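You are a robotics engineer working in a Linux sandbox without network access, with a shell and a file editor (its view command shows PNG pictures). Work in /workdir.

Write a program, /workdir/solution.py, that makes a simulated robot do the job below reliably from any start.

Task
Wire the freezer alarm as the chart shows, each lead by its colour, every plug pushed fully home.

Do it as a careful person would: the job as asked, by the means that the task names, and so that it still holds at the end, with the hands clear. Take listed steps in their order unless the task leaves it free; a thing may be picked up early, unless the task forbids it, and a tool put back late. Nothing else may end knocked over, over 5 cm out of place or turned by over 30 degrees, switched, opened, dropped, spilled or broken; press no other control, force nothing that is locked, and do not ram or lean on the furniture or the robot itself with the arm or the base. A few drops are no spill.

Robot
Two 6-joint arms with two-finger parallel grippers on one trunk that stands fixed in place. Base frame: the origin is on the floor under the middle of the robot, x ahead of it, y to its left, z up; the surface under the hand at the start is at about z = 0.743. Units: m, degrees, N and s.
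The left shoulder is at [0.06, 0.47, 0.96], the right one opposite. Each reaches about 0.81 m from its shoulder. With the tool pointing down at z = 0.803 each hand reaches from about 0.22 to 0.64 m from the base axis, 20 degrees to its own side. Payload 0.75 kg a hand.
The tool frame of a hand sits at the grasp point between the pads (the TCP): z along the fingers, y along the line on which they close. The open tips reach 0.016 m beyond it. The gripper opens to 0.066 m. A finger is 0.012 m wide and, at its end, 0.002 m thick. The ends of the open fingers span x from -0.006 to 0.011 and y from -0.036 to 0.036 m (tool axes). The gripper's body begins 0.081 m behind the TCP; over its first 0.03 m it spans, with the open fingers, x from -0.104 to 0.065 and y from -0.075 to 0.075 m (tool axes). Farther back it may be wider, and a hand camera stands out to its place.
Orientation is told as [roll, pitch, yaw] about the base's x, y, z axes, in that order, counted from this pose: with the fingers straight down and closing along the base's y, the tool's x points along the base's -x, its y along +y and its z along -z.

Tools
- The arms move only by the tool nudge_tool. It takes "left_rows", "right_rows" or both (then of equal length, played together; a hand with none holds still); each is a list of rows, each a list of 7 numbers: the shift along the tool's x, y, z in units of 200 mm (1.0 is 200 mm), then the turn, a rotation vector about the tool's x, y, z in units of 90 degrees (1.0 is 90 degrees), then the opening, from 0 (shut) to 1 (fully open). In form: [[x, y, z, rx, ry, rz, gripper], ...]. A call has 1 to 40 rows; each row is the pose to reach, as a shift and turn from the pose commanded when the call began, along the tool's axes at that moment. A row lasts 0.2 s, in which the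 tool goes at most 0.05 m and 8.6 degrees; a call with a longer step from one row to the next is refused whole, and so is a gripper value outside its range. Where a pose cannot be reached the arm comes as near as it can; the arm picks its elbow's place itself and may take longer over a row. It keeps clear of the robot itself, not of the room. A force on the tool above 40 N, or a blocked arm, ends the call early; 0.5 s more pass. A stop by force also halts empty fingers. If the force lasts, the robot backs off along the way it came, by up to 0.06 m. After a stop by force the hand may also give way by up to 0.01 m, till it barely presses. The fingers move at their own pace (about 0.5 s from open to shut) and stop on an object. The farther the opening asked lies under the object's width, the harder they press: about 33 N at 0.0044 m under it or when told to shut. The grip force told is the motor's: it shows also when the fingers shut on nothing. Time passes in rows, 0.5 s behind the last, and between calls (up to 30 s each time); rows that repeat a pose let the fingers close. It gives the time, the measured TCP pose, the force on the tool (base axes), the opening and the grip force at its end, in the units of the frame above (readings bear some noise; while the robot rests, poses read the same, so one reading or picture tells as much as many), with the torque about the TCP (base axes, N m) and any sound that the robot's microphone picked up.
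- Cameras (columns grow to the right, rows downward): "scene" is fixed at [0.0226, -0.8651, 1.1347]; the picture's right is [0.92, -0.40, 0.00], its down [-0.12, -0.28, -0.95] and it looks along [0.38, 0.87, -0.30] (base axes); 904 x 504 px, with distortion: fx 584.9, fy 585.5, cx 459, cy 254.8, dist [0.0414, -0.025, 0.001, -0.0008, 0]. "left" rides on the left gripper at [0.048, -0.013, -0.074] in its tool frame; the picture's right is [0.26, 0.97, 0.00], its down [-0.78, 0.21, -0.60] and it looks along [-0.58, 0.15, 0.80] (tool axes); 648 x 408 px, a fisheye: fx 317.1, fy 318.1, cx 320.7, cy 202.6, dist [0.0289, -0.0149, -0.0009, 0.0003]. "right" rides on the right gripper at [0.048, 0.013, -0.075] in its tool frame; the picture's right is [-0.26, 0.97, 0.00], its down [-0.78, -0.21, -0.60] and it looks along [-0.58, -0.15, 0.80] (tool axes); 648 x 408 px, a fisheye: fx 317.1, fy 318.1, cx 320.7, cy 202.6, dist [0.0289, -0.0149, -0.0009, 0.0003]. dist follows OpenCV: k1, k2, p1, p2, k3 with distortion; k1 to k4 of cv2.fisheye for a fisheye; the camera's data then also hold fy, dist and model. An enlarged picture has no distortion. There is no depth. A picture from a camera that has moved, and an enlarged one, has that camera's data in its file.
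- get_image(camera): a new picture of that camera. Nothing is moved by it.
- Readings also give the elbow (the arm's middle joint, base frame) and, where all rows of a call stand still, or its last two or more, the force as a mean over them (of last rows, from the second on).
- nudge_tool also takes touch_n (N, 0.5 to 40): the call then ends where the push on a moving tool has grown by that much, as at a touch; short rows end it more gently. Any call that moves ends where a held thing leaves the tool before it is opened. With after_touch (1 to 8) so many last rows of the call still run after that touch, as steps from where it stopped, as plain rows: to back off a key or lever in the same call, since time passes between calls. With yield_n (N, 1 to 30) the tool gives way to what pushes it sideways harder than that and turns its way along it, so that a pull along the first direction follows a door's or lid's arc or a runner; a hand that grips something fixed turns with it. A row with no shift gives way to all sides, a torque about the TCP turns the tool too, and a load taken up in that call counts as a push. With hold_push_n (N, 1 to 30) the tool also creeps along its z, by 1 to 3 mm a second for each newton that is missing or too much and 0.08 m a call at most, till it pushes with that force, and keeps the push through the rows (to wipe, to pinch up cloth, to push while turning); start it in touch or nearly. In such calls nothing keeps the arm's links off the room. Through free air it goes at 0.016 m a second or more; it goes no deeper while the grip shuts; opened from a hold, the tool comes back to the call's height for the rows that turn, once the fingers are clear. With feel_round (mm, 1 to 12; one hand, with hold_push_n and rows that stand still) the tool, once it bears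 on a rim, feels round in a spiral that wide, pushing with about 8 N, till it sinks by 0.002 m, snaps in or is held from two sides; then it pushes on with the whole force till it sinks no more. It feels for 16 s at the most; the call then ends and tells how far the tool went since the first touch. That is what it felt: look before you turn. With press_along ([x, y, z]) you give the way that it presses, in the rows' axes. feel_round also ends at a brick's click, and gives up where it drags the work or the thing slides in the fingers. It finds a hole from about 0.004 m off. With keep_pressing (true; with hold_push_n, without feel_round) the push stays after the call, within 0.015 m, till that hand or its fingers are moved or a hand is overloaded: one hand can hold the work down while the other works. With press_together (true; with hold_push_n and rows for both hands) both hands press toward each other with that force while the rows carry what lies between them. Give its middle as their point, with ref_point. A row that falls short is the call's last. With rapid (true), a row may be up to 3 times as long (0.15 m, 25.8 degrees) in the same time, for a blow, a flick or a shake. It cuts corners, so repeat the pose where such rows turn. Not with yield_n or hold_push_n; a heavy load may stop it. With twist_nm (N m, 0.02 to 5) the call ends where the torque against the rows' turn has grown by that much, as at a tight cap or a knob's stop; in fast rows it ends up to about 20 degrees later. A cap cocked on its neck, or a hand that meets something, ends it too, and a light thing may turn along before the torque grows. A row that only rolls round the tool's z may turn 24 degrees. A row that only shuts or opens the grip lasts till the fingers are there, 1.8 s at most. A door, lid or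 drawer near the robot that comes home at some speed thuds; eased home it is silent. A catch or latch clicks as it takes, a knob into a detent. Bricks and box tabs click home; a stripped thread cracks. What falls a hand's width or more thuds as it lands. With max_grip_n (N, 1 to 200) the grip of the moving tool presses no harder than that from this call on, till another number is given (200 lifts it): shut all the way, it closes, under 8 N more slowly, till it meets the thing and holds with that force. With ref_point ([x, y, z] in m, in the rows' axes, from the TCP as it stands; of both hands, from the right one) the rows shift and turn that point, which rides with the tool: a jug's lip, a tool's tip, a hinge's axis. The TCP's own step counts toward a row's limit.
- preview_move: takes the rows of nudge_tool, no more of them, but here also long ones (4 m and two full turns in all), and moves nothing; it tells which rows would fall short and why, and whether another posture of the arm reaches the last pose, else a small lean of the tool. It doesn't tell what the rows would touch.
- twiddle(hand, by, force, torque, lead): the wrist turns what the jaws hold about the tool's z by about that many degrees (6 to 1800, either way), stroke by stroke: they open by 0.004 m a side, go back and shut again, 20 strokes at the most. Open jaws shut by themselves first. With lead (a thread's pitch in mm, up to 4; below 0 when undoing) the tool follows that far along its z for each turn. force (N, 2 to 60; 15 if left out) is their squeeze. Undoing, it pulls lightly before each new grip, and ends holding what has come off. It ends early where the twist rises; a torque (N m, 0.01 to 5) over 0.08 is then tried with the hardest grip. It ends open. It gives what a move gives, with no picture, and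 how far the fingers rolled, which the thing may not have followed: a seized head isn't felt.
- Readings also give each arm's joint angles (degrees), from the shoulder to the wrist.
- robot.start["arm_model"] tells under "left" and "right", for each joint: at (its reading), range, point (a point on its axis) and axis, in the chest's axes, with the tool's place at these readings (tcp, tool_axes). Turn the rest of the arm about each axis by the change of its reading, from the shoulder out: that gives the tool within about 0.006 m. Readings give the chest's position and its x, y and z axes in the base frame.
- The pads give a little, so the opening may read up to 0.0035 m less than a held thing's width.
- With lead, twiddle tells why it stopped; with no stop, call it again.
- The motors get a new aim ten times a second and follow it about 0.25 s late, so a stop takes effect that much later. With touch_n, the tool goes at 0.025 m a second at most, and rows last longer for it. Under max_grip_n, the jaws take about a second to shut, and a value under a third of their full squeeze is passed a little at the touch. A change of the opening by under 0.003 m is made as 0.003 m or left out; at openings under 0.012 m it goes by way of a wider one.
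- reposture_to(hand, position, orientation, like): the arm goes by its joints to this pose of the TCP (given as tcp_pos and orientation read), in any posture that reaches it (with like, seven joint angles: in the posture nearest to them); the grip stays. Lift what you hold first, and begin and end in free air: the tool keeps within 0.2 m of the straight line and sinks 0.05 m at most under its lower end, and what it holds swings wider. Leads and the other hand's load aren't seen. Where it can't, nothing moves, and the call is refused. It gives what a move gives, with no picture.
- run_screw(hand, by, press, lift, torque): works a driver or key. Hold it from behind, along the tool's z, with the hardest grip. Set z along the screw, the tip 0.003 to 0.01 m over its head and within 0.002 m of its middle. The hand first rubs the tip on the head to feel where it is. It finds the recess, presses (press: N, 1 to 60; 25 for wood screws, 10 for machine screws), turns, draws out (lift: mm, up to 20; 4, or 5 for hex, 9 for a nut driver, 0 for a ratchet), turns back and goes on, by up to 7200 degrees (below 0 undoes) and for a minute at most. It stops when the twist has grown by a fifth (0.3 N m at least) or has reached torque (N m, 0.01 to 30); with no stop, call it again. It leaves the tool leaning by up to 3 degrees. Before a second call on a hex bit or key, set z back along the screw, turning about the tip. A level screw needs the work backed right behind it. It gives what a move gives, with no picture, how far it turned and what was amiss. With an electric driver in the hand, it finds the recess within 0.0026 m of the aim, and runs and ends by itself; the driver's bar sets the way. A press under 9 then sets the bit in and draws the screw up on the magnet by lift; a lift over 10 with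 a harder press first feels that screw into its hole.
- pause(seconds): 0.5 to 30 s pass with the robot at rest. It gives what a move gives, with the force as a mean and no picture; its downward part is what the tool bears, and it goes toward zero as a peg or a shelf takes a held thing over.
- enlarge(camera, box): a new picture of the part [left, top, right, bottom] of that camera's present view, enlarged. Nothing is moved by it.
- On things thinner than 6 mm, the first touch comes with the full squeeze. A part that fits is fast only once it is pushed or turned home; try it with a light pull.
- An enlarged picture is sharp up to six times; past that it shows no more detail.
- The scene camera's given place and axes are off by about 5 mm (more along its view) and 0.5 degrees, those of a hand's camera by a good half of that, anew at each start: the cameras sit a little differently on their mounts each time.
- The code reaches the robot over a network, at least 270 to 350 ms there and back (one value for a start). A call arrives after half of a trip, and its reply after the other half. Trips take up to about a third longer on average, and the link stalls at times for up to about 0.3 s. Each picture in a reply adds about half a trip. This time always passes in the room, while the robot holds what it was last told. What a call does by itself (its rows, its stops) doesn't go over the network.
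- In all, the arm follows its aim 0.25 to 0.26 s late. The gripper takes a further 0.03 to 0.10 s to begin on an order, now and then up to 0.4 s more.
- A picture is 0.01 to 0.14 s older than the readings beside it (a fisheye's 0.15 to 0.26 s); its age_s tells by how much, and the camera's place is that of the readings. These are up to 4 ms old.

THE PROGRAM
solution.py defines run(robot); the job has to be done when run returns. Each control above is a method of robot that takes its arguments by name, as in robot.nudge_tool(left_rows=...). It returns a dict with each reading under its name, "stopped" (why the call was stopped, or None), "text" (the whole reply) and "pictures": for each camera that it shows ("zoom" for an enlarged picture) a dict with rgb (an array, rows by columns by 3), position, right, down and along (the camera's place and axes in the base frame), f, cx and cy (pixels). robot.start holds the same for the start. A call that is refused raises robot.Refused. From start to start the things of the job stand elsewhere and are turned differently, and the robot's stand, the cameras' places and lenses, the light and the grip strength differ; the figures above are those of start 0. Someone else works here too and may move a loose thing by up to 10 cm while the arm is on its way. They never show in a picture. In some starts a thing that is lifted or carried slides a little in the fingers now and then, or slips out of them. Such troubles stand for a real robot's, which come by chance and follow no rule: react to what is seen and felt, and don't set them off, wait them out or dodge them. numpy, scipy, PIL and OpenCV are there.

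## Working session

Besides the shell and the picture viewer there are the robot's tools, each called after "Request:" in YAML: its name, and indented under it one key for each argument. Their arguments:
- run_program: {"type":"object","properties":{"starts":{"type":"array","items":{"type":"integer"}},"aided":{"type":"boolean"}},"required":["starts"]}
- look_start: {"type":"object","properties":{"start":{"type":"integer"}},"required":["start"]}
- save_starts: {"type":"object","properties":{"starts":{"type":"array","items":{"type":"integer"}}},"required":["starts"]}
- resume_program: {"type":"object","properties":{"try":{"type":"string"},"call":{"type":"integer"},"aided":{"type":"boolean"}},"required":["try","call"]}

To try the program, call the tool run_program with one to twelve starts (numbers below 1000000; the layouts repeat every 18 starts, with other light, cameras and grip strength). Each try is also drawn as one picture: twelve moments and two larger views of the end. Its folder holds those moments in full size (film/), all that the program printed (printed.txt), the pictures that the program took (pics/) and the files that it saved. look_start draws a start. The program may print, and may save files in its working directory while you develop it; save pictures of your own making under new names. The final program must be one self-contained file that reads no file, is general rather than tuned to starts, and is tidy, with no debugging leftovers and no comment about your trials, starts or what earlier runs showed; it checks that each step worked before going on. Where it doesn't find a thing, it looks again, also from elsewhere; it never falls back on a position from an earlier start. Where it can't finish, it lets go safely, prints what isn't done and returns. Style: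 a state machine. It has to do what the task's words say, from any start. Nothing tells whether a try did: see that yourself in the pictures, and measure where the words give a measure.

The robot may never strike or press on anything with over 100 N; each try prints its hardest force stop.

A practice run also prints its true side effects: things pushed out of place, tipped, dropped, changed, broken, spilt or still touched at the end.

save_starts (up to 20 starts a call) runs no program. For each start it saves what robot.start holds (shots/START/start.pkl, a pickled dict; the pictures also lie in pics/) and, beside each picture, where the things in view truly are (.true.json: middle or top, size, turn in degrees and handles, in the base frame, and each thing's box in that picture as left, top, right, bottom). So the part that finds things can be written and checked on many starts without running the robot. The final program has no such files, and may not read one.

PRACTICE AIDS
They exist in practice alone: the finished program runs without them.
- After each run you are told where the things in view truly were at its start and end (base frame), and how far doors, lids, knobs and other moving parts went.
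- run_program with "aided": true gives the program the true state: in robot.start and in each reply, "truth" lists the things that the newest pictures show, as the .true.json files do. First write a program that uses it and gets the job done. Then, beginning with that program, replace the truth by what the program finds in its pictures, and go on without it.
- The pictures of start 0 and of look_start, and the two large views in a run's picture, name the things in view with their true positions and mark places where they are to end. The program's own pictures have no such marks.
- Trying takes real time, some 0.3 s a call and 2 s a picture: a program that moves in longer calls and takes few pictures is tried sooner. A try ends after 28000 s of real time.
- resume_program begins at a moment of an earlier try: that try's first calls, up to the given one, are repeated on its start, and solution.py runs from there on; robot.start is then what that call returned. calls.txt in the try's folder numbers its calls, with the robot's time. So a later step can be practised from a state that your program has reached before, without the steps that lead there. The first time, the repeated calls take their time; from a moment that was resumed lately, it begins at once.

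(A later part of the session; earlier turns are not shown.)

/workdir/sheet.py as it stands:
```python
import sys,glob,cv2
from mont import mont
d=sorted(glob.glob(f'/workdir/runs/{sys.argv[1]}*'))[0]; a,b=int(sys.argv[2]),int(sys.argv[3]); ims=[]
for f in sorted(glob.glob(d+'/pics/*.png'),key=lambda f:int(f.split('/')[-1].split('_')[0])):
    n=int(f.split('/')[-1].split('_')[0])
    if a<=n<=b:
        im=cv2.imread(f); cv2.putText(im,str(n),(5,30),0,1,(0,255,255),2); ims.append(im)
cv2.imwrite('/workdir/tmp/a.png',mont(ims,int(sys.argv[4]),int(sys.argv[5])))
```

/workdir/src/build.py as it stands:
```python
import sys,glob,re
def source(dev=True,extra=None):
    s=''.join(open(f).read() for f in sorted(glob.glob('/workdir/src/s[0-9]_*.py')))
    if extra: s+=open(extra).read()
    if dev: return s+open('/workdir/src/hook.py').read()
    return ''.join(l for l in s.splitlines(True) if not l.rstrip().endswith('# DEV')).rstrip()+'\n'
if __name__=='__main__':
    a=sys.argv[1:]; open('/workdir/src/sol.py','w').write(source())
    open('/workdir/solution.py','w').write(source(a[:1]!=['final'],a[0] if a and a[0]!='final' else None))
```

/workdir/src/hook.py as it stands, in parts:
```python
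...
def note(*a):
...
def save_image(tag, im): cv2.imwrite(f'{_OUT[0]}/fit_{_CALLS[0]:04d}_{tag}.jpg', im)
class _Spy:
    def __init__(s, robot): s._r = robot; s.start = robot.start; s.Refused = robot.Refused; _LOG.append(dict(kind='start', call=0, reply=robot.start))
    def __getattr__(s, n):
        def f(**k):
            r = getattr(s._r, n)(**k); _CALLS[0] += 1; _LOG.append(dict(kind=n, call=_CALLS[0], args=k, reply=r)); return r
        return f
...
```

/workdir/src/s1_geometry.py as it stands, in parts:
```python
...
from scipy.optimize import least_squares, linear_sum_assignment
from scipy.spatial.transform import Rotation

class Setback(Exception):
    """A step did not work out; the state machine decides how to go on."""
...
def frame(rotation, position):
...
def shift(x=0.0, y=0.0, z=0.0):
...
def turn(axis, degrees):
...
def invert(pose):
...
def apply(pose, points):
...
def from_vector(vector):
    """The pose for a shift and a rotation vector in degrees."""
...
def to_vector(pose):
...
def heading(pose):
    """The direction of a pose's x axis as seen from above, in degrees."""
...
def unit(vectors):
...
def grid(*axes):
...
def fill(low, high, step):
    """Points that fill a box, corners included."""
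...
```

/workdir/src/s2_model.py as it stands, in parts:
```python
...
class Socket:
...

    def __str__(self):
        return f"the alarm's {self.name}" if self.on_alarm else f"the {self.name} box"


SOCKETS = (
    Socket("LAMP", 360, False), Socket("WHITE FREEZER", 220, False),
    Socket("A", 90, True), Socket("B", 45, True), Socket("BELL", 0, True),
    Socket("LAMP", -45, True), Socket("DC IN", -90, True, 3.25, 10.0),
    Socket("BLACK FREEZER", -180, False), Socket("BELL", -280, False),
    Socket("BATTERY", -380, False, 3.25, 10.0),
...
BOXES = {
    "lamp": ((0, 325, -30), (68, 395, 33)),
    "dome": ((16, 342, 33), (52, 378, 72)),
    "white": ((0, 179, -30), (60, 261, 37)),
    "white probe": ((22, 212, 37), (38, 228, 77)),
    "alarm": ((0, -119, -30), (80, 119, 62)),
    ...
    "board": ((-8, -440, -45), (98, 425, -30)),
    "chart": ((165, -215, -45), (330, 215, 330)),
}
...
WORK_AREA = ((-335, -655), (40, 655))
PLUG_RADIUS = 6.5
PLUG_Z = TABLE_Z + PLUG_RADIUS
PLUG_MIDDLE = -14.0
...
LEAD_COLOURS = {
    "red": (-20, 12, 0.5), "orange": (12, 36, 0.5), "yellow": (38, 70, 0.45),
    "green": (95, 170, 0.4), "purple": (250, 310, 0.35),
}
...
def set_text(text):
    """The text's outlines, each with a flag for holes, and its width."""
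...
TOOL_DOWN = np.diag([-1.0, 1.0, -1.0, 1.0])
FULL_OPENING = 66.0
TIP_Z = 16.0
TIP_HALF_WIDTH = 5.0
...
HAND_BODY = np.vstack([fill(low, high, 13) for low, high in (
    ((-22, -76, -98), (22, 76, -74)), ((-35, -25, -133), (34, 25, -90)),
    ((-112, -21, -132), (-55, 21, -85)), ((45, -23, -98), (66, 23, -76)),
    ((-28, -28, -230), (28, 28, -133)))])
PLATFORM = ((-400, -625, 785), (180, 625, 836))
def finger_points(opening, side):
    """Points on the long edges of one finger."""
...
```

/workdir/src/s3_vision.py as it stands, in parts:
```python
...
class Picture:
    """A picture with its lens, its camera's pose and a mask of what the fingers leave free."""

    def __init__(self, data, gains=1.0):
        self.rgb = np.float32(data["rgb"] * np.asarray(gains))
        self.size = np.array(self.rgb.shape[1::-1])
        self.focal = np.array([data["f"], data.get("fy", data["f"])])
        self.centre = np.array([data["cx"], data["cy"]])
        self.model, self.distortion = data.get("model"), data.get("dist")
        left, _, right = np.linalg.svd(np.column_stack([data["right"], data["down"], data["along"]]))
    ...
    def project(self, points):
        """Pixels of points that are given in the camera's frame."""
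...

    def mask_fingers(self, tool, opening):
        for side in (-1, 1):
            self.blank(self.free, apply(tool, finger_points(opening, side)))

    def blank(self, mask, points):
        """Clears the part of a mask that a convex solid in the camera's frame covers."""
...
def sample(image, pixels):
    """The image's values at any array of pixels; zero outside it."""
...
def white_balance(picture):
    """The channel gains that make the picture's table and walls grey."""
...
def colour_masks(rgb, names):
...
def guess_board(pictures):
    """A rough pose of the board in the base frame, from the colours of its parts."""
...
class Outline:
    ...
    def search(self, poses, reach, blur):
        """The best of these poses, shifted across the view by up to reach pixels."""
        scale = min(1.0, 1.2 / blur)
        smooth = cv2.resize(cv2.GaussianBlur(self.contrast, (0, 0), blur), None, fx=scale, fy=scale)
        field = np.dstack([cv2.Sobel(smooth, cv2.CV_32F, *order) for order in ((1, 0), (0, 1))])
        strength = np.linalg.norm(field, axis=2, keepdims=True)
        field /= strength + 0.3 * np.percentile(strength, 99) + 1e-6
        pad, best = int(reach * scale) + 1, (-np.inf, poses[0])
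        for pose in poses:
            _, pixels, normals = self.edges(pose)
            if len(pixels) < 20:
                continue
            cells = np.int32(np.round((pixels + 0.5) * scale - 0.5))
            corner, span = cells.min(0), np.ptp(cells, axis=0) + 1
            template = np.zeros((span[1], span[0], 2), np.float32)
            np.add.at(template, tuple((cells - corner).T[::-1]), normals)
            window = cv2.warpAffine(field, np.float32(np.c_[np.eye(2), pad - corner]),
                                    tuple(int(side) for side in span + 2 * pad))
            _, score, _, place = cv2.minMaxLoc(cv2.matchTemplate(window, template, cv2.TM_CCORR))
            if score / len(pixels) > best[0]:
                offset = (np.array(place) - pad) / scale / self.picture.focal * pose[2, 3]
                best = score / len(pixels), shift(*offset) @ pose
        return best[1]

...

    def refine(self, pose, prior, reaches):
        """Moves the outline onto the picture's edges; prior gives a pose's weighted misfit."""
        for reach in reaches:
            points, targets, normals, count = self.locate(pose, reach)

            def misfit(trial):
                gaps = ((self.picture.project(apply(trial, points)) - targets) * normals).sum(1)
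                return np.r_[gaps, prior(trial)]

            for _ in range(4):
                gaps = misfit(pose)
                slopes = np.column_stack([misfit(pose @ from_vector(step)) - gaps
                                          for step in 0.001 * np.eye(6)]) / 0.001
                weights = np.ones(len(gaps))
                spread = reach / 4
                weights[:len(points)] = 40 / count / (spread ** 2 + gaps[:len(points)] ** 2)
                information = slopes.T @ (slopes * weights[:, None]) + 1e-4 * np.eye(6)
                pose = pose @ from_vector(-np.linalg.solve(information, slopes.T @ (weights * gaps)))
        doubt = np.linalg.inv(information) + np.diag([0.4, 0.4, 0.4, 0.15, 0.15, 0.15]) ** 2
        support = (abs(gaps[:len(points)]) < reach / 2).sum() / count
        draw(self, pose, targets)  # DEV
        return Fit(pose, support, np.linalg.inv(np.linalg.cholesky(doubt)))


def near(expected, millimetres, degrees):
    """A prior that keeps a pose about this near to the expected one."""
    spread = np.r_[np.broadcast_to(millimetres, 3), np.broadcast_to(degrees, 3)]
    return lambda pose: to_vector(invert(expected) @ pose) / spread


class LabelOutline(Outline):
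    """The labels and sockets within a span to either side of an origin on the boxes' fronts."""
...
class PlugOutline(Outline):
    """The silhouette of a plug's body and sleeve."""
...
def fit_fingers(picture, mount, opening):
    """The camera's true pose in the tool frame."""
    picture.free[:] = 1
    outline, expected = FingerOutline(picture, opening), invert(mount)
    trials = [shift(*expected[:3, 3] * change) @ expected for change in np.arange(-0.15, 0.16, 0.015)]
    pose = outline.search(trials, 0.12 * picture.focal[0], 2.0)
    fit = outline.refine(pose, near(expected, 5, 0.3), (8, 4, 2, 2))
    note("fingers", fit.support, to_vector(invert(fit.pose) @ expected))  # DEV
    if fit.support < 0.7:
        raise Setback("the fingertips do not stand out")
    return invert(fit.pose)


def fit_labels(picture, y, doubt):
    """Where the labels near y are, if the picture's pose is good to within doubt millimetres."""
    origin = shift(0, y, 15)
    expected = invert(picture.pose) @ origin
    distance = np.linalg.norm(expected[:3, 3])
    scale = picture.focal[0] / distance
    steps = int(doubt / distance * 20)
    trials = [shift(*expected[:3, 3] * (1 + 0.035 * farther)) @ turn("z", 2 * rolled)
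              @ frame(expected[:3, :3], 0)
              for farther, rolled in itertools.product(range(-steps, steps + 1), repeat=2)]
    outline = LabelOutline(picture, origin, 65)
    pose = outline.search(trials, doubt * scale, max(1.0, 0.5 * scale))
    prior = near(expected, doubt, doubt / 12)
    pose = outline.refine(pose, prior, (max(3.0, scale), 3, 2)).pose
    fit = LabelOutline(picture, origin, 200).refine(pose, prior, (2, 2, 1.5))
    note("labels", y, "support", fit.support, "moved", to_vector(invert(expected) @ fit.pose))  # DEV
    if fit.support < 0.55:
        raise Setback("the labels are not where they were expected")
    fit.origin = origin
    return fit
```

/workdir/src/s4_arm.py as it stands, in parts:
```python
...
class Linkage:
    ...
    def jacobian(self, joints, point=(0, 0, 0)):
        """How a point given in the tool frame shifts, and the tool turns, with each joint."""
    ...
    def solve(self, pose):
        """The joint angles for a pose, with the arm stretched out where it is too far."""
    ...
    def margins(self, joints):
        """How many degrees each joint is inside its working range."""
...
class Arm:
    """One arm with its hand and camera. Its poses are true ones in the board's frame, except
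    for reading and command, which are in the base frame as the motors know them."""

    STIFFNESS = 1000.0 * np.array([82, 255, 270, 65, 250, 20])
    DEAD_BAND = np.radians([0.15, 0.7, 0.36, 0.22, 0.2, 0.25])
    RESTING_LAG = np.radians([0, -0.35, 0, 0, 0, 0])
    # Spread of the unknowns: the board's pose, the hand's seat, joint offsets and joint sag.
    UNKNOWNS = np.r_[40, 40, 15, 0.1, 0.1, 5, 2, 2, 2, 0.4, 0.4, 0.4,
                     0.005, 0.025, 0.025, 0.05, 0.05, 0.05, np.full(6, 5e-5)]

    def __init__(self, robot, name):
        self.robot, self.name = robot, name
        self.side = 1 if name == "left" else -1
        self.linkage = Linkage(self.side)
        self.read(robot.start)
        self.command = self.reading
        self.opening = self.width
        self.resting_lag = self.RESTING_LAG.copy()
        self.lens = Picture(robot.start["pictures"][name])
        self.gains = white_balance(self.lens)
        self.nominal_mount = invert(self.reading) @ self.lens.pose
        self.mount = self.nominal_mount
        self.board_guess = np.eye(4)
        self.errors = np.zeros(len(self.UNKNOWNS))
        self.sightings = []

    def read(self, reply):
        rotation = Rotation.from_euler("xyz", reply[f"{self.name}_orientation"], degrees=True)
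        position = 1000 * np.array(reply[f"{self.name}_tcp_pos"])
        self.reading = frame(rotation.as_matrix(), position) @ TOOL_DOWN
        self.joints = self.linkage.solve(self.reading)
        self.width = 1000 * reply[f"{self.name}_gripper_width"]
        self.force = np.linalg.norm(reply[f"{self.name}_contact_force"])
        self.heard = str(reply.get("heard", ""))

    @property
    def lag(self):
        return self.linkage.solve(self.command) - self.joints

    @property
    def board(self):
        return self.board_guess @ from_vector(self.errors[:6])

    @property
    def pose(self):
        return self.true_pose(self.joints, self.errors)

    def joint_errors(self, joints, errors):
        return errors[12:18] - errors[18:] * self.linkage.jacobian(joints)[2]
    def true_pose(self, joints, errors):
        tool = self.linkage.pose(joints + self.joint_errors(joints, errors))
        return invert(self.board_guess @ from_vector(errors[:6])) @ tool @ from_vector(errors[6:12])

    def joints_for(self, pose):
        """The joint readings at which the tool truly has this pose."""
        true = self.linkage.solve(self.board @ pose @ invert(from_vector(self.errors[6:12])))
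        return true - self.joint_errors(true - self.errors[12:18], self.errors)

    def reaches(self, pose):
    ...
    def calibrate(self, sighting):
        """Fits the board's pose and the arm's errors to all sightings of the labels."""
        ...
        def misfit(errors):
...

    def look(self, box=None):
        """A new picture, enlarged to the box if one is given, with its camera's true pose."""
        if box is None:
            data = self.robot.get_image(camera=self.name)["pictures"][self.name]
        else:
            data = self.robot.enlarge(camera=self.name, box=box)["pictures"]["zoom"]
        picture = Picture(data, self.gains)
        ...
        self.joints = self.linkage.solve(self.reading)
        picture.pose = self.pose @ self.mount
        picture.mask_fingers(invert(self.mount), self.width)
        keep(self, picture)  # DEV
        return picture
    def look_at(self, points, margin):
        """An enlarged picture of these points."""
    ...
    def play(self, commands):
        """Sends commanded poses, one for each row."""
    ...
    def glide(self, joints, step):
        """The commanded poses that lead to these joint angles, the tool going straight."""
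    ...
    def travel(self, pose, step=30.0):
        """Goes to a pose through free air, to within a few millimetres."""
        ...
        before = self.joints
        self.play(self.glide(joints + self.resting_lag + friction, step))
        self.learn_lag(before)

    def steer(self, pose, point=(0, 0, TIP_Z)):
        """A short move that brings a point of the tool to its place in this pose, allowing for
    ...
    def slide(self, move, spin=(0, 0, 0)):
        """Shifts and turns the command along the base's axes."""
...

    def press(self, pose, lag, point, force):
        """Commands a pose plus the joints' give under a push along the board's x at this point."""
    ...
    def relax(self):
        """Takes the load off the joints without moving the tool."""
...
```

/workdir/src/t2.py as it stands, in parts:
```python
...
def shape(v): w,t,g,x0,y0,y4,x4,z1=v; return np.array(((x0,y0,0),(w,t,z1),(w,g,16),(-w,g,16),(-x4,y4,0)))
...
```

View /workdir/tmp/a.png

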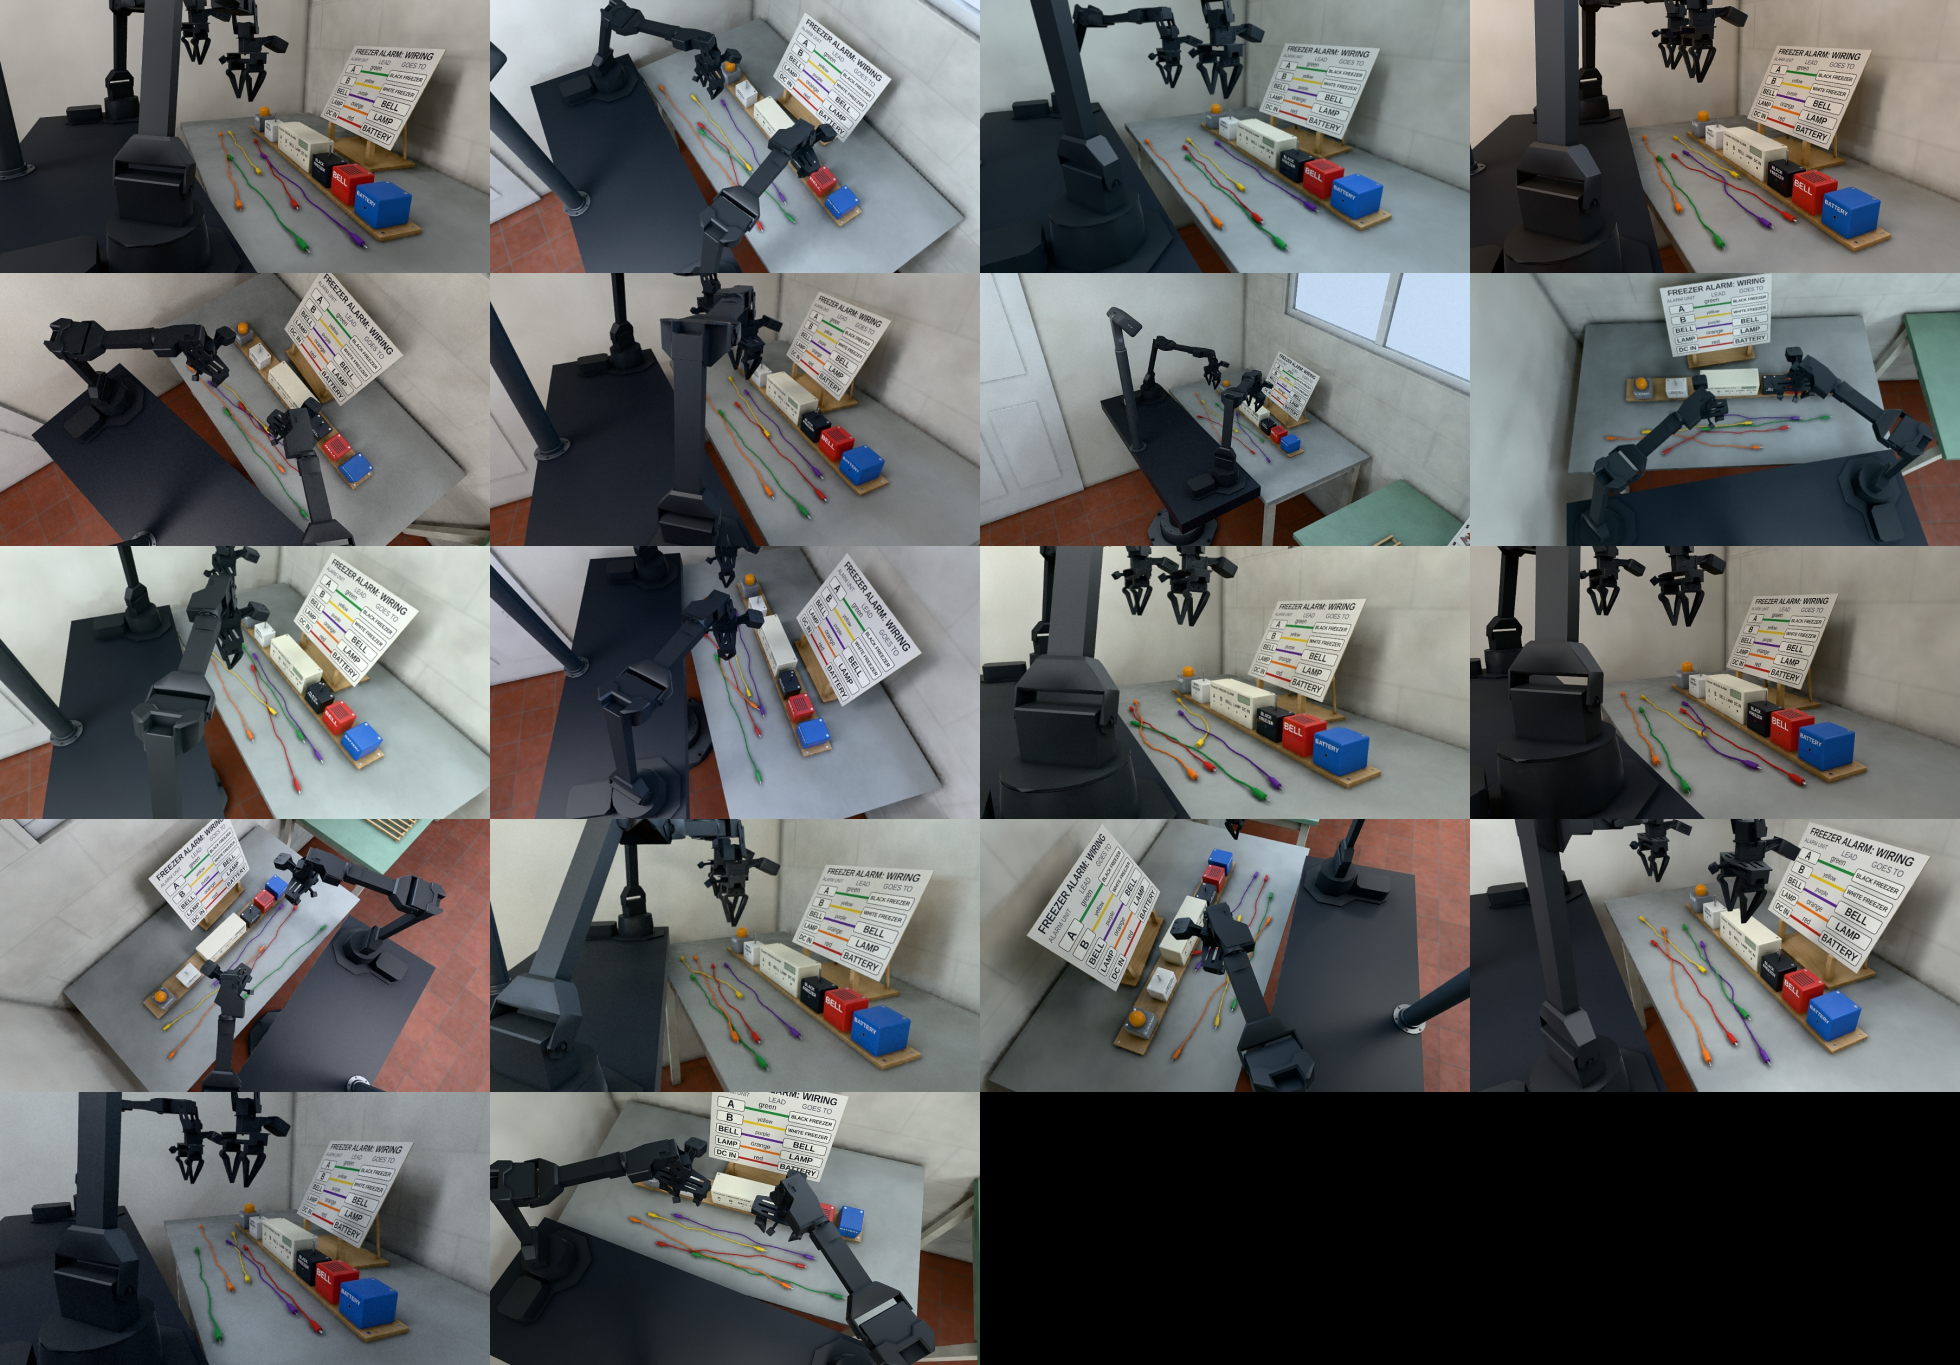

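```bash
cd /workdir; cat dev/e11.py; cut -c1-220 runs/012_start0/printed.txt | head -70; ls runs/012_start0 runs/012_start0/pics | head -40; python3 sheet.py 012 0 12 3 600
```

```text
K=np.array([82,255,270,65,250,20.])
def run(robot):
    global CORR
    g=begin(robot); g.cmd[h]=np.array([[-0.85372662, 0.16432594, 0.49411319, 0.489336704776736], [0.1649647, 0.98537566, -0.04267852, -0.19622078131094448], [-0.4939003, 0.04507544, -0.86834941, 0.7977207588293568], [0.0, 0.0, 0.0, 1.0]]); t0=look(g); t0=tipnow(g)[0]
    T0=tread(h,g.last); lag0=np.radians([-.2,.38,-.22,-.3,0,-.1]); F=0; x=0; after=0
    for k in range(30):
        q=ik(h,trans(*(AX*.001*(x+1)))@T0)+lag0
        path(g,[loaded(fk(h,q),F)],F)
        xn=tipnow(g)[0][0]-t0[0]
        after+=after>0 or 'snap' in g.last['text']
        if 'heard' in g.last: print(repr(g.last['heard']))
        if after>7: break
        if xn<x+1.5: F+=2
        x=xn
    look(g)
    q=ik(h,tread(h,g.last)); path(g,[fk(h,(q+ik(h,g.cmd[h]))/2),fk(h,q+np.radians([0,-.3,0,-.2,0,0]))],'relax'); look(g)
    T=g.cmd[h]; path(g,[loaded(T,-4)],'pull'); path(g,[loaded(T,-8)],'pull'); look(g); path(g,[T],'rel')
    g.g[h]=.35; path(g,[g.cmd[h]]*2,'open'); look(g)
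    shift(g,[-10,0,10]); look(g)
    g.zoom('scene',[540,280,630,340])
    g.save()
  LOOK tip [ 4.2  -0.28 -0.09] pred [ 4.37 -0.37  0.13] dir [-0.99  1.19] inhand [-11.46   0.88  25.25] [29.51 -0.45] 252 0.21
2 0 tip [ 4.12 -0.32 -0.52] [-1.11  1.26] lag [-0.32  0.44 -0.33 -0.2  -0.06 -0.39] F [-7.64 -6.77  3.9 ] 0.0115
3 2 tip [ 4.69 -0.47 -0.32] [-0.76  1.13] lag [-0.62  0.43 -0.41 -0.73  0.02  0.41] F [-8.81 -6.21  4.1 ] 0.0115
4 4 tip [ 5.08 -0.48 -0.41] [-0.76  1.12] lag [-1.14  0.32 -0.44 -0.91 -0.2   0.45] F [-8.71 -4.59  1.4 ] 0.0115
5 6 tip [ 5.78 -0.49 -0.22] [-0.61  1.12] lag [-1.5   0.33 -0.62 -1.13 -0.02  0.65] F [-10.42  -5.4    1.8 ] 0.0115
6 8 tip [ 7.71 -0.82 -0.22] [-0.51  1.11] lag [-1.79  0.21 -0.61 -1.43  0.05  1.01] F [-9.28 -4.05 -0.  ] 0.0115
7 8 tip [ 9.12 -0.52 -0.17] [-0.82  1.02] lag [-1.85  0.21 -0.56 -1.63 -0.04  0.79] F [-12.65  -6.98   1.5 ] 0.0115
8 10 tip [10.22 -0.6  -0.26] [-0.82  1.02] lag [-2.33  0.18 -0.74 -1.75 -0.03  0.7 ] F [-15.3   -7.51   3.  ] 0.0115
9 12 tip [10.93 -0.76 -0.34] [-1.02  1.02] lag [-2.85  0.12 -0.86 -1.85 -0.16  0.39] F [-18.11  -6.84   3.4 ] 0.0115
10 14 tip [11.18 -0.83 -0.36] [-1.02  1.12] lag [-3.37  0.11 -1.14 -1.7  -0.11  0.02] F [-18.92  -6.74   1.6 ] 0.0115
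11 16 tip [13.08 -1.01 -0.25] [-0.87  1.1 ] lag [-3.69 -0.13 -0.85 -2.12 -0.39  0.68] F [-18.25  -6.45   0.6 ] 0.0115
12 16 tip [14.46 -0.9  -0.15] [-0.77  1.09] lag [-3.73 -0.06 -0.96 -2.09 -0.33  0.69] F [-18.5   -5.27   0.8 ] 0.0115
['heard: snap']
'snap'
13 18 tip [15.47 -1.19  0.05] [-0.72  1.08] lag [-4.2  -0.05 -1.16 -2.24 -0.4   0.73] F [-20.32  -5.19   0.4 ] 0.0115
14 20 tip [15.64 -1.23 -0.11] [-0.82  0.98] lag [-4.72 -0.07 -1.33 -2.54 -0.5   0.68] F [-25.42  -6.32   3.4 ] 0.0115
15 22 tip [15.63 -1.16 -0.12] [-0.67  0.97] lag [-5.19 -0.11 -1.47 -2.71 -0.52  0.83] F [-26.78  -7.59   1.5 ] 0.0115
16 24 tip [15.64 -1.23 -0.11] [-0.82  0.98] lag [-5.64 -0.16 -1.59 -2.87 -0.53  0.64] F [-27.63  -5.58   1.5 ] 0.0115
17 26 tip [15.64 -1.3  -0.11] [-0.92  0.98] lag [-6.11 -0.24 -1.68 -3.03 -0.62  0.53] F [-30.38  -8.64   1.2 ] 0.0115
18 28 tip [15.75 -1.39 -0.11] [-0.92  0.98] lag [-6.55 -0.29 -1.79 -3.22 -0.63  0.55] F [-31.34  -5.73   2.  ] 0.0115
19 30 tip [15.95 -1.37 -0.2 ] [-0.92  0.98] lag [-7.   -0.37 -1.88 -3.39 -0.64  0.55] F [-34.2  -8.7   0.2] 0.0115
  LOOK tip [15.03 -0.57  0.08] pred [15.48 -0.79  0.21] dir [-0.78  0.72] inhand [-11.04   0.95  24.73] [29.4 -0.4] 212 0.24
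21 relax tip [14.52 -0.47 -0.17] [-0.82  0.76] lag [-0.11 -0.37  0.12 -0.21 -0.19  0.1 ] F [-2.19 -1.07  3.4 ] 0.0115
  LOOK tip [15.03 -0.59  0.02] pred [14.5  -0.22  0.11] dir [-0.78  0.71] inhand [-10.98   0.93  24.59] [29.2  -0.46] 212 0.26
23 pull tip [14.7  -0.63 -0.01] [-1.09  0.84] lag [ 0.72 -0.28  0.4   0.16 -0.27 -0.22] F [1.65 0.5  0.7 ] 0.0115
24 pull tip [14.69 -0.53 -0.01] [-1.09  0.84] lag [ 1.62 -0.18  0.65  0.5  -0.24 -0.22] F [4.94 0.8  3.7 ] 0.0115
  LOOK tip [14.96 -0.59  0.07] pred [14.96 -0.49 -0.05] dir [-1.01  0.91] inhand [-10.99   0.94  24.59] [29.15 -0.44] 212 0.25
26 rel tip [14.88 -0.73  0.06] [-1.    0.91] lag [-0.11 -0.39  0.22 -0.46 -0.27  0.16] F [-1.72  0.9   2.6 ] 0.0115
27 open tip [14.28 -0.44 -0.4 ] [-0.95  0.71] lag [-0.09 -0.38  0.2  -0.85 -0.19  0.49] F [-1.46 -0.38 -1.7 ] 0.0237
  LOOK tip [13.99 -0.28  0.38] pred [14.   -0.58  0.38] dir [-0.48  0.27] inhand [-11.05   0.8   23.62] [29.86 -0.42] 392 0.21
29  tip [ 6.42 -0.35  5.09] [-0.52  0.14] lag [ 0.18 -1.32  0.86 -0.93 -0.07  0.85] F [ 5.76  5.64 -5.1 ] 0.0237
  LOOK tip [13.79 -0.29  0.36] pred [13.6  -0.23  0.37] dir [-0.51 -0.13] inhand [-14.95   1.    31.31] [29.95 -0.56] 415 0.18
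runs/012_start0:
calls.txt
film
film.png
log.pkl
pics
printed.txt
solution.py

runs/012_start0/pics:
058_zoom.json
058_zoom.png
080_zoom.json
080_zoom.png
083_zoom.json
083_zoom.png
086_zoom.json
086_zoom.png
090_zoom.json
090_zoom.png
092_zoom.json
092_zoom.png
093_zoom.json
093_zoom.pngTraceback (most recent call last):
  File "/workdir/sheet.py", line 8, in <module>
    cv2.imwrite('/workdir/tmp/a.png',mont(ims,int(sys.argv[4]),int(sys.argv[5])))
                                     ~~~~^^^^^^^^^^^^^^^^^^^^^^^^^^^^^^^^^^^^^^^
  File "/workdir/mont.py", line 5, in mont
    W=max(i.shape[1] for i in ims); rows=[]
ValueError: max() iterable argument is empty
```

View /workdir/tmp/a.png

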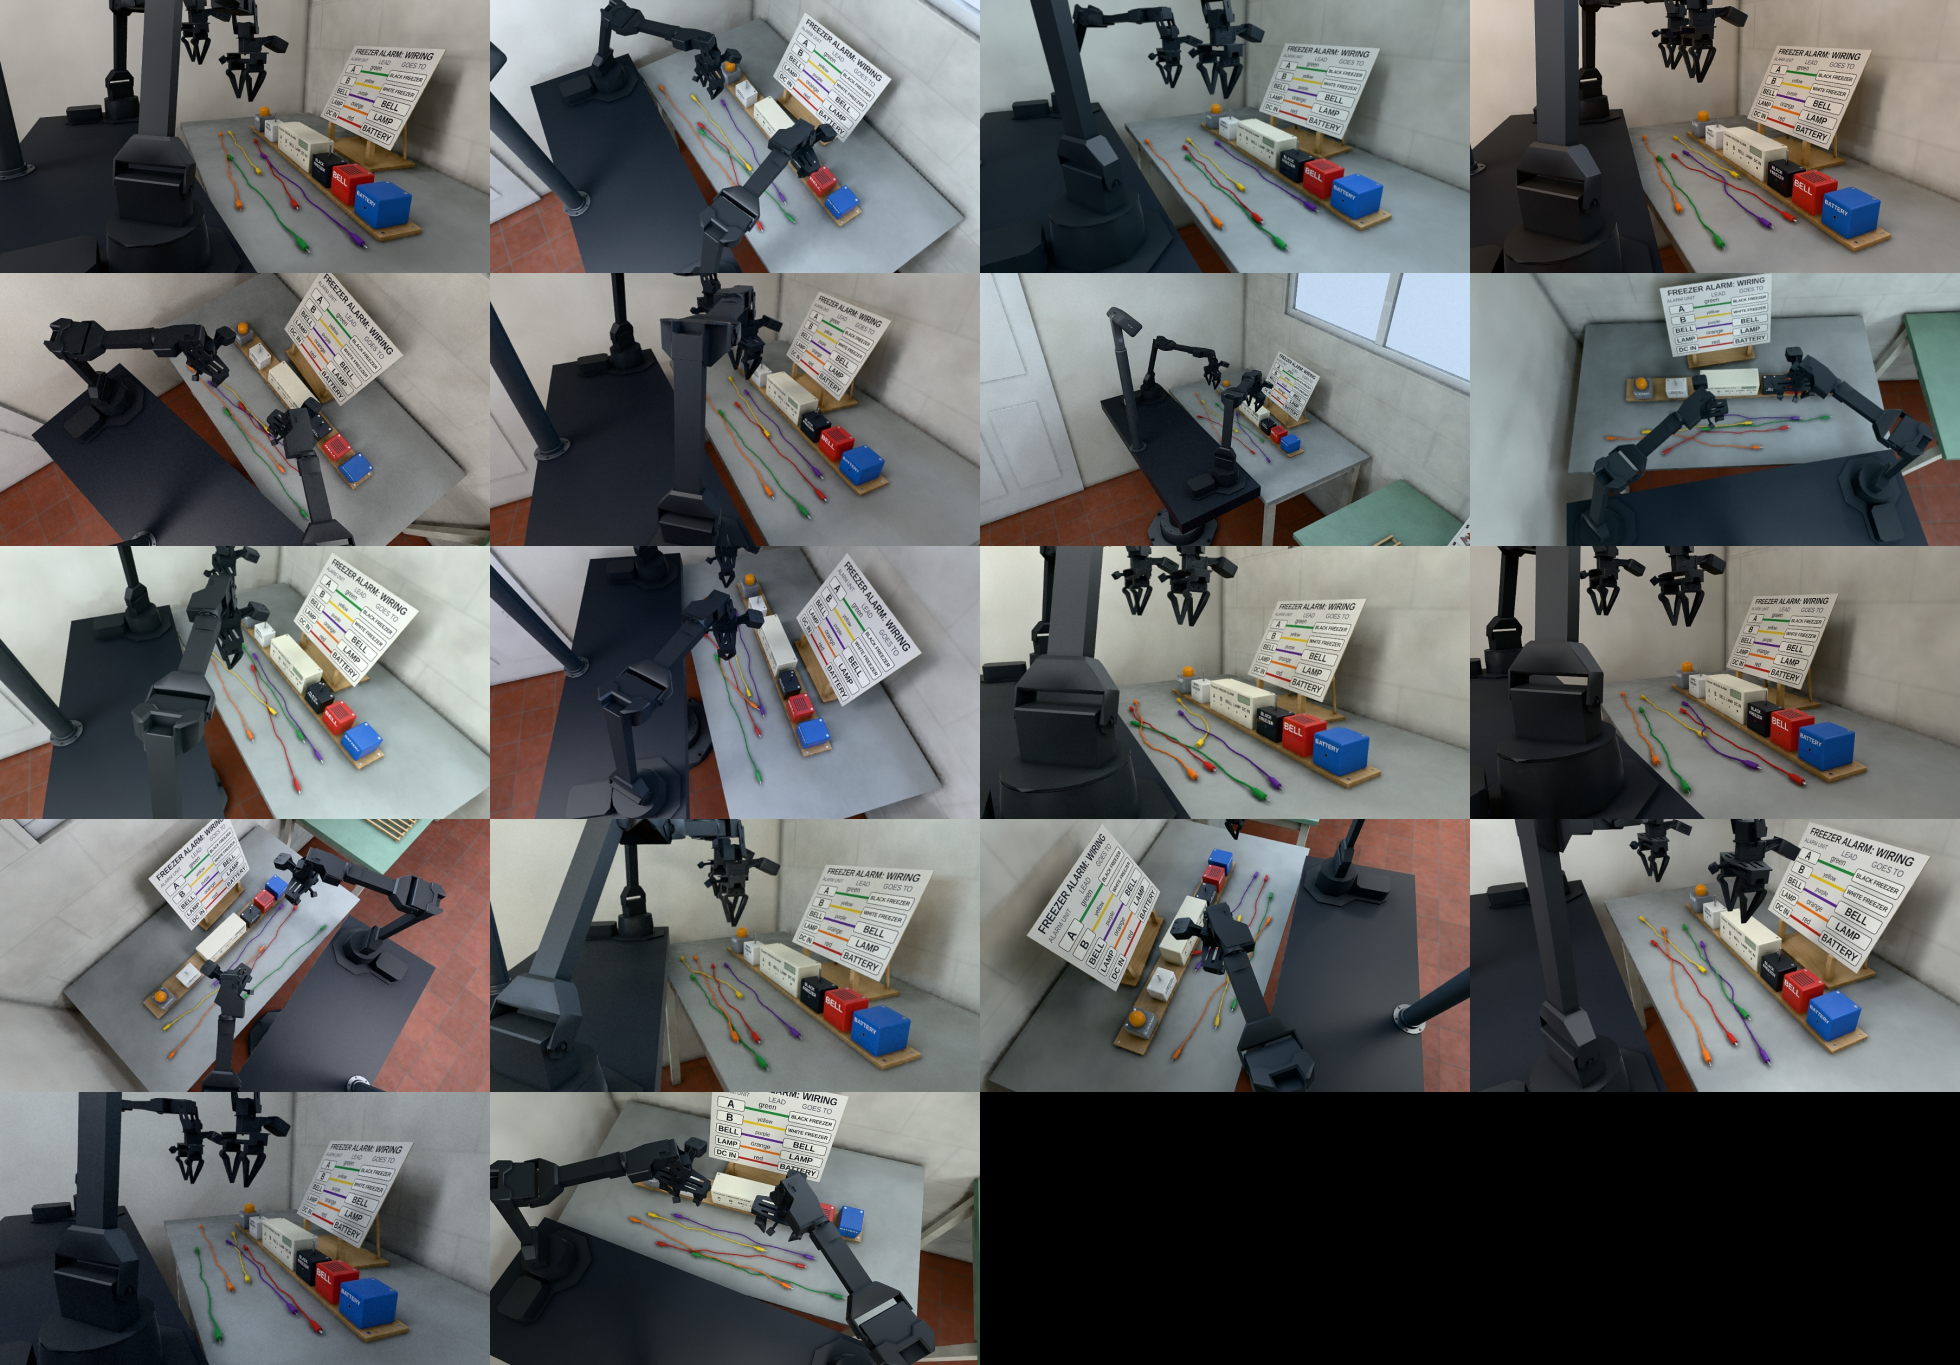

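```bash
cd /workdir; python3 mont.py tmp/a.png 3 560 runs/012_start0/pics/0{58,80,92}_zoom.png
```

```text
(no output)
```

View /workdir/tmp/a.png

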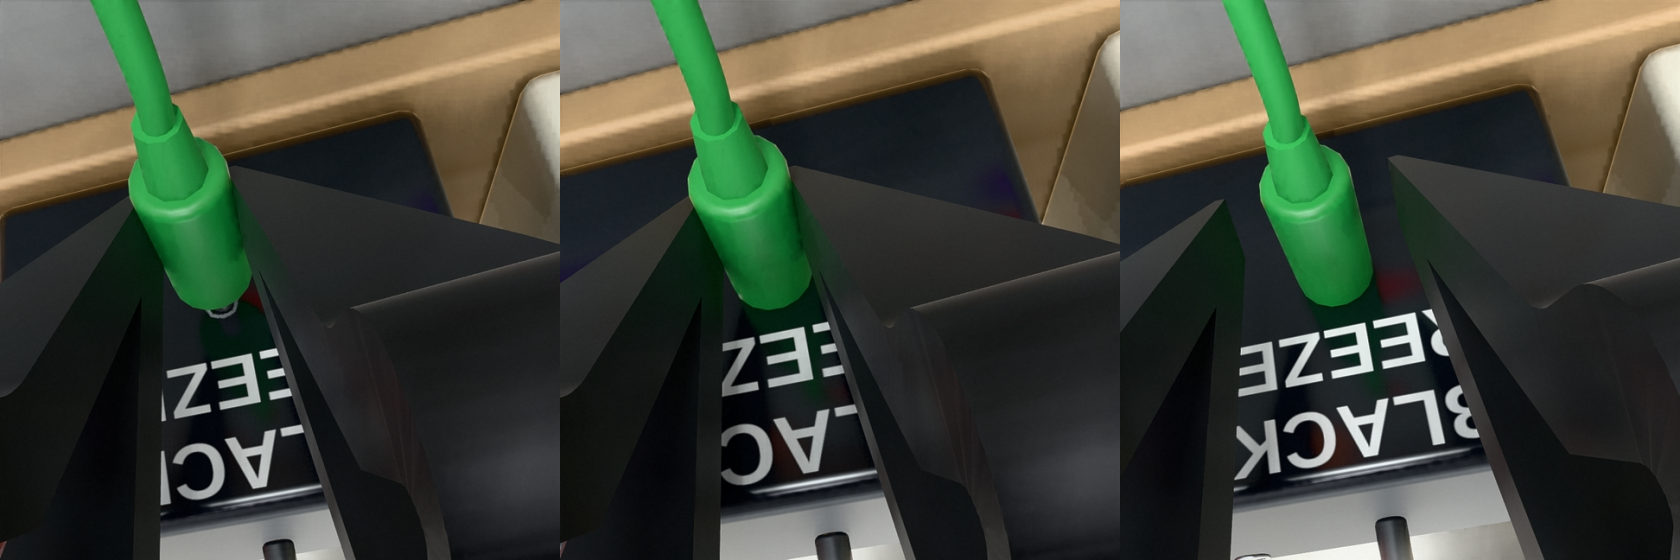

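```bash
cd /workdir/src; python3 - <<'E'
s=open('s2_model.py').read()
s=s.replace('"chart": ((165, -215, -45), (330, 215, 330)),','"chart": ((120, -360, -45), (350, 360, 330)),')
s=s.replace('''    def __str__(self):
        return f"the alarm''','''    @property
    def mouth(self):
        return shift(y=self.y)

    def __str__(self):
        return f"the alarm''')
open('s2_model.py','w').write(s)

s=open('s3_vision.py').read()
s=s.replace('''    def mask_fingers(self, tool, opening):
        for side in (-1, 1):
            self.blank(self.free, apply(tool, finger_points(opening, side)))
''','''    def hide(self, points):
        self.blank(self.free, apply(invert(self.pose), points))
''')
s=s.replace("a mask of what the fingers leave free","a mask of the part that nothing hides")
s=s.replace('''        strength = np.linalg.norm(field, axis=2, keepdims=True)
''','''        field *= cv2.resize(self.picture.free, None, fx=scale, fy=scale)[..., None]
        strength = np.linalg.norm(field, axis=2, keepdims=True)
''')
s=s.replace('''def near(expected, millimetres, degrees):
    """A prior that keeps a pose about this near to the expected one."""
    spread = np.r_[np.broadcast_to(millimetres, 3), np.broadcast_to(degrees, 3)]
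    return lambda pose: to_vector(invert(expected) @ pose) / spread
''','''def within(millimetres, degrees):
    """The weights that keep a pose about this near to the expected one."""
    return np.diag(1 / np.r_[np.broadcast_to(millimetres, 3), np.broadcast_to(degrees, 3)])
''')
s=s.replace('''    def refine(self, pose, prior, reaches):
        """Moves the outline onto the picture's edges; prior gives a pose's weighted misfit."""''','''    def refine(self, pose, expected, trust, reaches):
        """Moves the outline onto the picture's edges; trust weighs in the expected pose."""''')
s=s.replace("return np.r_[gaps, prior(trial)]","return np.r_[gaps, trust @ to_vector(invert(expected) @ trial)]")
s=s.replace("outline.refine(pose, near(expected, 5, 0.3), (8, 4, 2, 2))","outline.refine(pose, expected, within(5, 0.3), (8, 4, 2, 2))")
s=s[:s.index("def fit_labels")]+'''def fit_labels(picture, y, doubt, trust=None):
    """Where the labels near y are, if the picture's pose is good to within doubt millimetres."""
    origin = shift(0, y, 15)
    expected = invert(picture.pose) @ origin
    distance = np.linalg.norm(expected[:3, 3])
    scale = picture.focal[0] / distance
    steps = int(doubt / distance * 20)
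    trials = [shift(*expected[:3, 3] * (1 + 0.035 * farther)) @ turn("z", 2 * rolled)
              @ frame(expected[:3, :3], 0)
              for farther, rolled in itertools.product(range(-steps, steps + 1), repeat=2)]
    outline = LabelOutline(picture, origin, 65)
    pose = outline.search(trials, doubt * scale, max(1.0, 0.5 * scale))
    if trust is None:
        trust = within(doubt, doubt / 12)
    pose = outline.refine(pose, expected, trust, (max(3.0, scale), 3, 2)).pose
    fit = LabelOutline(picture, origin, 200).refine(pose, expected, trust, (2, 2, 2))
    note("labels", y, "support", fit.support, "moved", to_vector(invert(expected) @ fit.pose))  # DEV
    if fit.support < 0.55:
        raise Setback("the labels are not where they were expected")
    fit.origin = origin
    return fit


def fit_plug(picture, colour, guess, doubt, trust, yaws=(0,), pitches=(0,)):
    """The pose of a plug that is within doubt millimetres of a guess, and turned from it by about
    one of these yaws and pitches."""
    expected = invert(picture.pose) @ guess
    distance = np.linalg.norm(expected[:3, 3])
    scale = picture.focal[0] / distance
    steps = int(doubt / distance * 15)
    trials = [shift(*expected[:3, 3] * 0.06 * farther) @ expected @ shift(PLUG_MIDDLE)
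              @ turn("z", yaw) @ turn("y", pitch) @ shift(-PLUG_MIDDLE)
              for farther, yaw, pitch in itertools.product(range(-steps, steps + 1), yaws, pitches)]
    outline = PlugOutline(picture, colour)
    pose = outline.search(trials, doubt * scale, max(1.0, 0.6 * scale))
    fit = outline.refine(pose, expected, trust, (max(5.0, 2 * scale), 5, 3, 2.5))
    core = apply(fit.pose, fill((-26, -4, 0), (-2, 4, 0), 2))
    filled = sample(colour_masks(picture.rgb, [colour])[colour], picture.project(core)).mean()
    note("plug", colour, "support", fit.support, "filled", filled, "moved", to_vector(invert(expected) @ fit.pose))  # DEV
    if fit.support < 0.5 or filled < 0.45:
        raise Setback(f"the {colour} plug is not where it was expected")
    return picture.pose @ fit.pose


# ---------------------------------------------------------------------------------------------
# Loose plugs and cords on the table
# ---------------------------------------------------------------------------------------------

@dataclass
class Plug:
    """A plug, with the points of other leads that lie near it, in its own frame."""
    colour: str
    pose: np.ndarray
    score: float
    clutter: np.ndarray

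    @property
    def middle(self):
        return apply(self.pose, (PLUG_MIDDLE, 0, 0))


class TableView:
    """A picture's colours laid out on the table, one cell to a millimetre."""

    CORNER = np.array(WORK_AREA[0])
    SHAPE = tuple(np.ptp(WORK_AREA, axis=0))
    CELLS = grid(*map(np.arange, *WORK_AREA), (PLUG_Z,)).reshape(*SHAPE, 3).swapaxes(0, 1)
    LOOKALIKES = {"red": ("bell",), "orange": ("board", "dome"), "yellow": ("board", "dome")}
    # Patches round a plug's middle, and how much its colour there speaks for or against it.
    TEMPLATE = ((fill((-12.5, -5), (12.5, 5), 2.5), 1.0),
                (fill((-28, -1.5), (-16, 1.5), 3), 0.3),
                (grid(np.arange(-22, 15, 4), (-13, -10, 10, 13)), -0.8),
                (fill((17, -5), (26, 5), 2.5), -0.7))

    def __init__(self, picture):
        self.eye = picture.pose[:3, 3]
        pixels = picture.pixels(self.CELLS)
        self.masks = colour_masks(sample(picture.rgb, pixels), LEAD_COLOURS)
        for colour, mask in self.masks.items():
            free = picture.free.copy()
            for name in self.LOOKALIKES.get(colour, ()):
                low, high = np.array(BOXES[name]) + ((-2,), (2,))
                for y in np.arange(low[1], high[1], 20):
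                    block = grid((low[0], high[0]), (y, y + 20), (low[2], high[2]))
                    picture.blank(free, apply(invert(picture.pose), block))
            mask *= sample(free, pixels) > 0.99
            mask *= cv2.dilate(cv2.erode(mask, np.ones((25, 25))), np.ones((41, 41))) == 0
        self.any = sum(self.masks.values())
        self.shown = sample(picture.rgb * picture.free[..., None], pixels)  # DEV

    def cords(self, but):
        """Points on all leads but one."""
        rows, columns = np.nonzero((self.any - self.masks[but])[::2, ::2])
        return self.CELLS[2 * rows, 2 * columns]

    def plugs(self, colour):
        own = self.masks[colour]
        blobs = cv2.blur(own, (11, 11)) - cv2.blur(own, (45, 45))
        cords = self.cords(colour)
        for _ in range(6):
            _, height, _, cell = cv2.minMaxLoc(blobs)
            if height < 0.45:
                return
            cv2.circle(blobs, cell, 18, 0, -1)
            score, pose = self.match(own, cell)
            if score > 0.85:
                near = apply(invert(pose), cords)
                remote = np.linalg.norm(pose[:2, 3] - self.eye[:2]) / 2000
                yield Plug(colour, pose, score - remote, near[np.linalg.norm(near, axis=1) < 70])

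    def match(self, own, cell):
        """The best score and pose of a plug near a cell; other leads may lie across it."""
        perhaps = (own + self.any) / 2
        places = grid(np.arange(-12, 13, 1.5), np.arange(-12, 13, 1.5)) + cell
        best = (-np.inf, None)
        for yaw in range(-180, 180, 8):
            spin = turn("z", yaw)
            scores = sum(weight * sample(perhaps if weight > 0 else own,
                                         places[:, None] + patch @ spin[:2, :2].T).mean(1)
                         for patch, weight in self.TEMPLATE)
            if scores.max() > best[0]:
                middle = places[scores.argmax()] + self.CORNER
                best = scores.max(), shift(*middle, PLUG_Z) @ spin @ shift(-PLUG_MIDDLE)
        return best


# ---------------------------------------------------------------------------------------------
# The chart
# ---------------------------------------------------------------------------------------------

def straight_strokes(mask, rightward):
    """The left and right ends of the longest straight strokes in a mask."""
    strokes = []
    for contour in cv2.findContours(np.uint8(mask), cv2.RETR_EXTERNAL, cv2.CHAIN_APPROX_NONE)[0]:
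        middle, sides, angle = cv2.minAreaRect(contour)
        if max(sides) > max(15, 4 * min(sides)) and cv2.contourArea(contour) > 0.45 * np.prod(sides):
            along = turn("z", angle + 90 * (sides[1] > sides[0]))[:2, 0]
            strokes.append(middle + np.outer((-0.5, 0.5), along * np.sign(along @ rightward))
                           * max(sides))
    return sorted(strokes, key=lambda ends: -np.linalg.norm(ends[1] - ends[0]))[:4]


def find_bars(picture):
    """The colours of the chart's bars from the top down, and the pixels of their ends."""
    middle = np.mean(BOXES["chart"], axis=0)
    rightward, downward = picture.pixels(middle - ((0, 9, 0), (4, 0, 9))) - picture.pixels(middle)
    masks = colour_masks(picture.rgb, LEAD_COLOURS)
    ladder = np.c_[grid(range(len(masks)), (0, 1)), np.ones(2 * len(masks))]
    best = (0.12, None, None)
    for bars in itertools.product(*(straight_strokes(mask, rightward) for mask in masks.values())):
        order = np.linalg.solve(np.c_[rightward, downward], np.mean(bars, axis=1).T)[1].argsort()
        ends = np.array(bars)[order].reshape(-1, 2)
        axes = np.linalg.lstsq(ladder, ends, rcond=None)[0]
        uneven = np.std(ladder @ axes - ends) / np.sqrt(abs(np.linalg.det(axes[:2])) + 1e-6)
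        if uneven < best[0]:
            best = uneven, [list(masks)[index] for index in order], ends
    note("bars", best[:2])  # DEV
    if best[1] is None:
        raise Setback("the chart's coloured bars are not all in sight")
    return best[1:]


def draw_text(text, height, stretch):
    outlines, length = set_text(text)
    canvas = np.full((180, int(length) + 100), 255, np.uint8)
    cv2.fillPoly(canvas, [np.int32(corners * (1, -1) + (50, 140)) for corners, _ in outlines], 0)
    small = cv2.resize(canvas, None, fx=stretch * height / 100, fy=height / 100,
                       interpolation=cv2.INTER_AREA)
    return cv2.GaussianBlur(np.float32(small), (0, 0), 0.8)


def read_wiring(picture):
    """The colour that the chart gives to each socket."""
    colours, ends = find_bars(picture)
    pitch, left, right, width = 50, 120, 240, 450
    layout = grid((np.arange(len(colours)) + 1) * pitch, (left, right))[:, ::-1]
    sheet = cv2.warpPerspective(picture.rgb.max(2), cv2.findHomography(ends, layout)[0],
                                (width, pitch * (len(colours) + 1)))
    sheet = cv2.GaussianBlur(sheet, (0, 0), 0.6)
    save_image("chart", sheet)  # DEV
    wiring = {}
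    for on_alarm, column in ((True, sheet[:, :left]), (False, sheet[:, right:])):
        sockets = [socket for socket in SOCKETS if socket.on_alarm == on_alarm]
        scores = np.zeros((len(sockets), len(colours)))
        for (index, socket), height, stretch in itertools.product(
                enumerate(sockets), np.geomspace(11, 28, 32), (0.85, 1.0)):
            text = draw_text(socket.name, height, stretch)
            if text.shape[1] < column.shape[1]:
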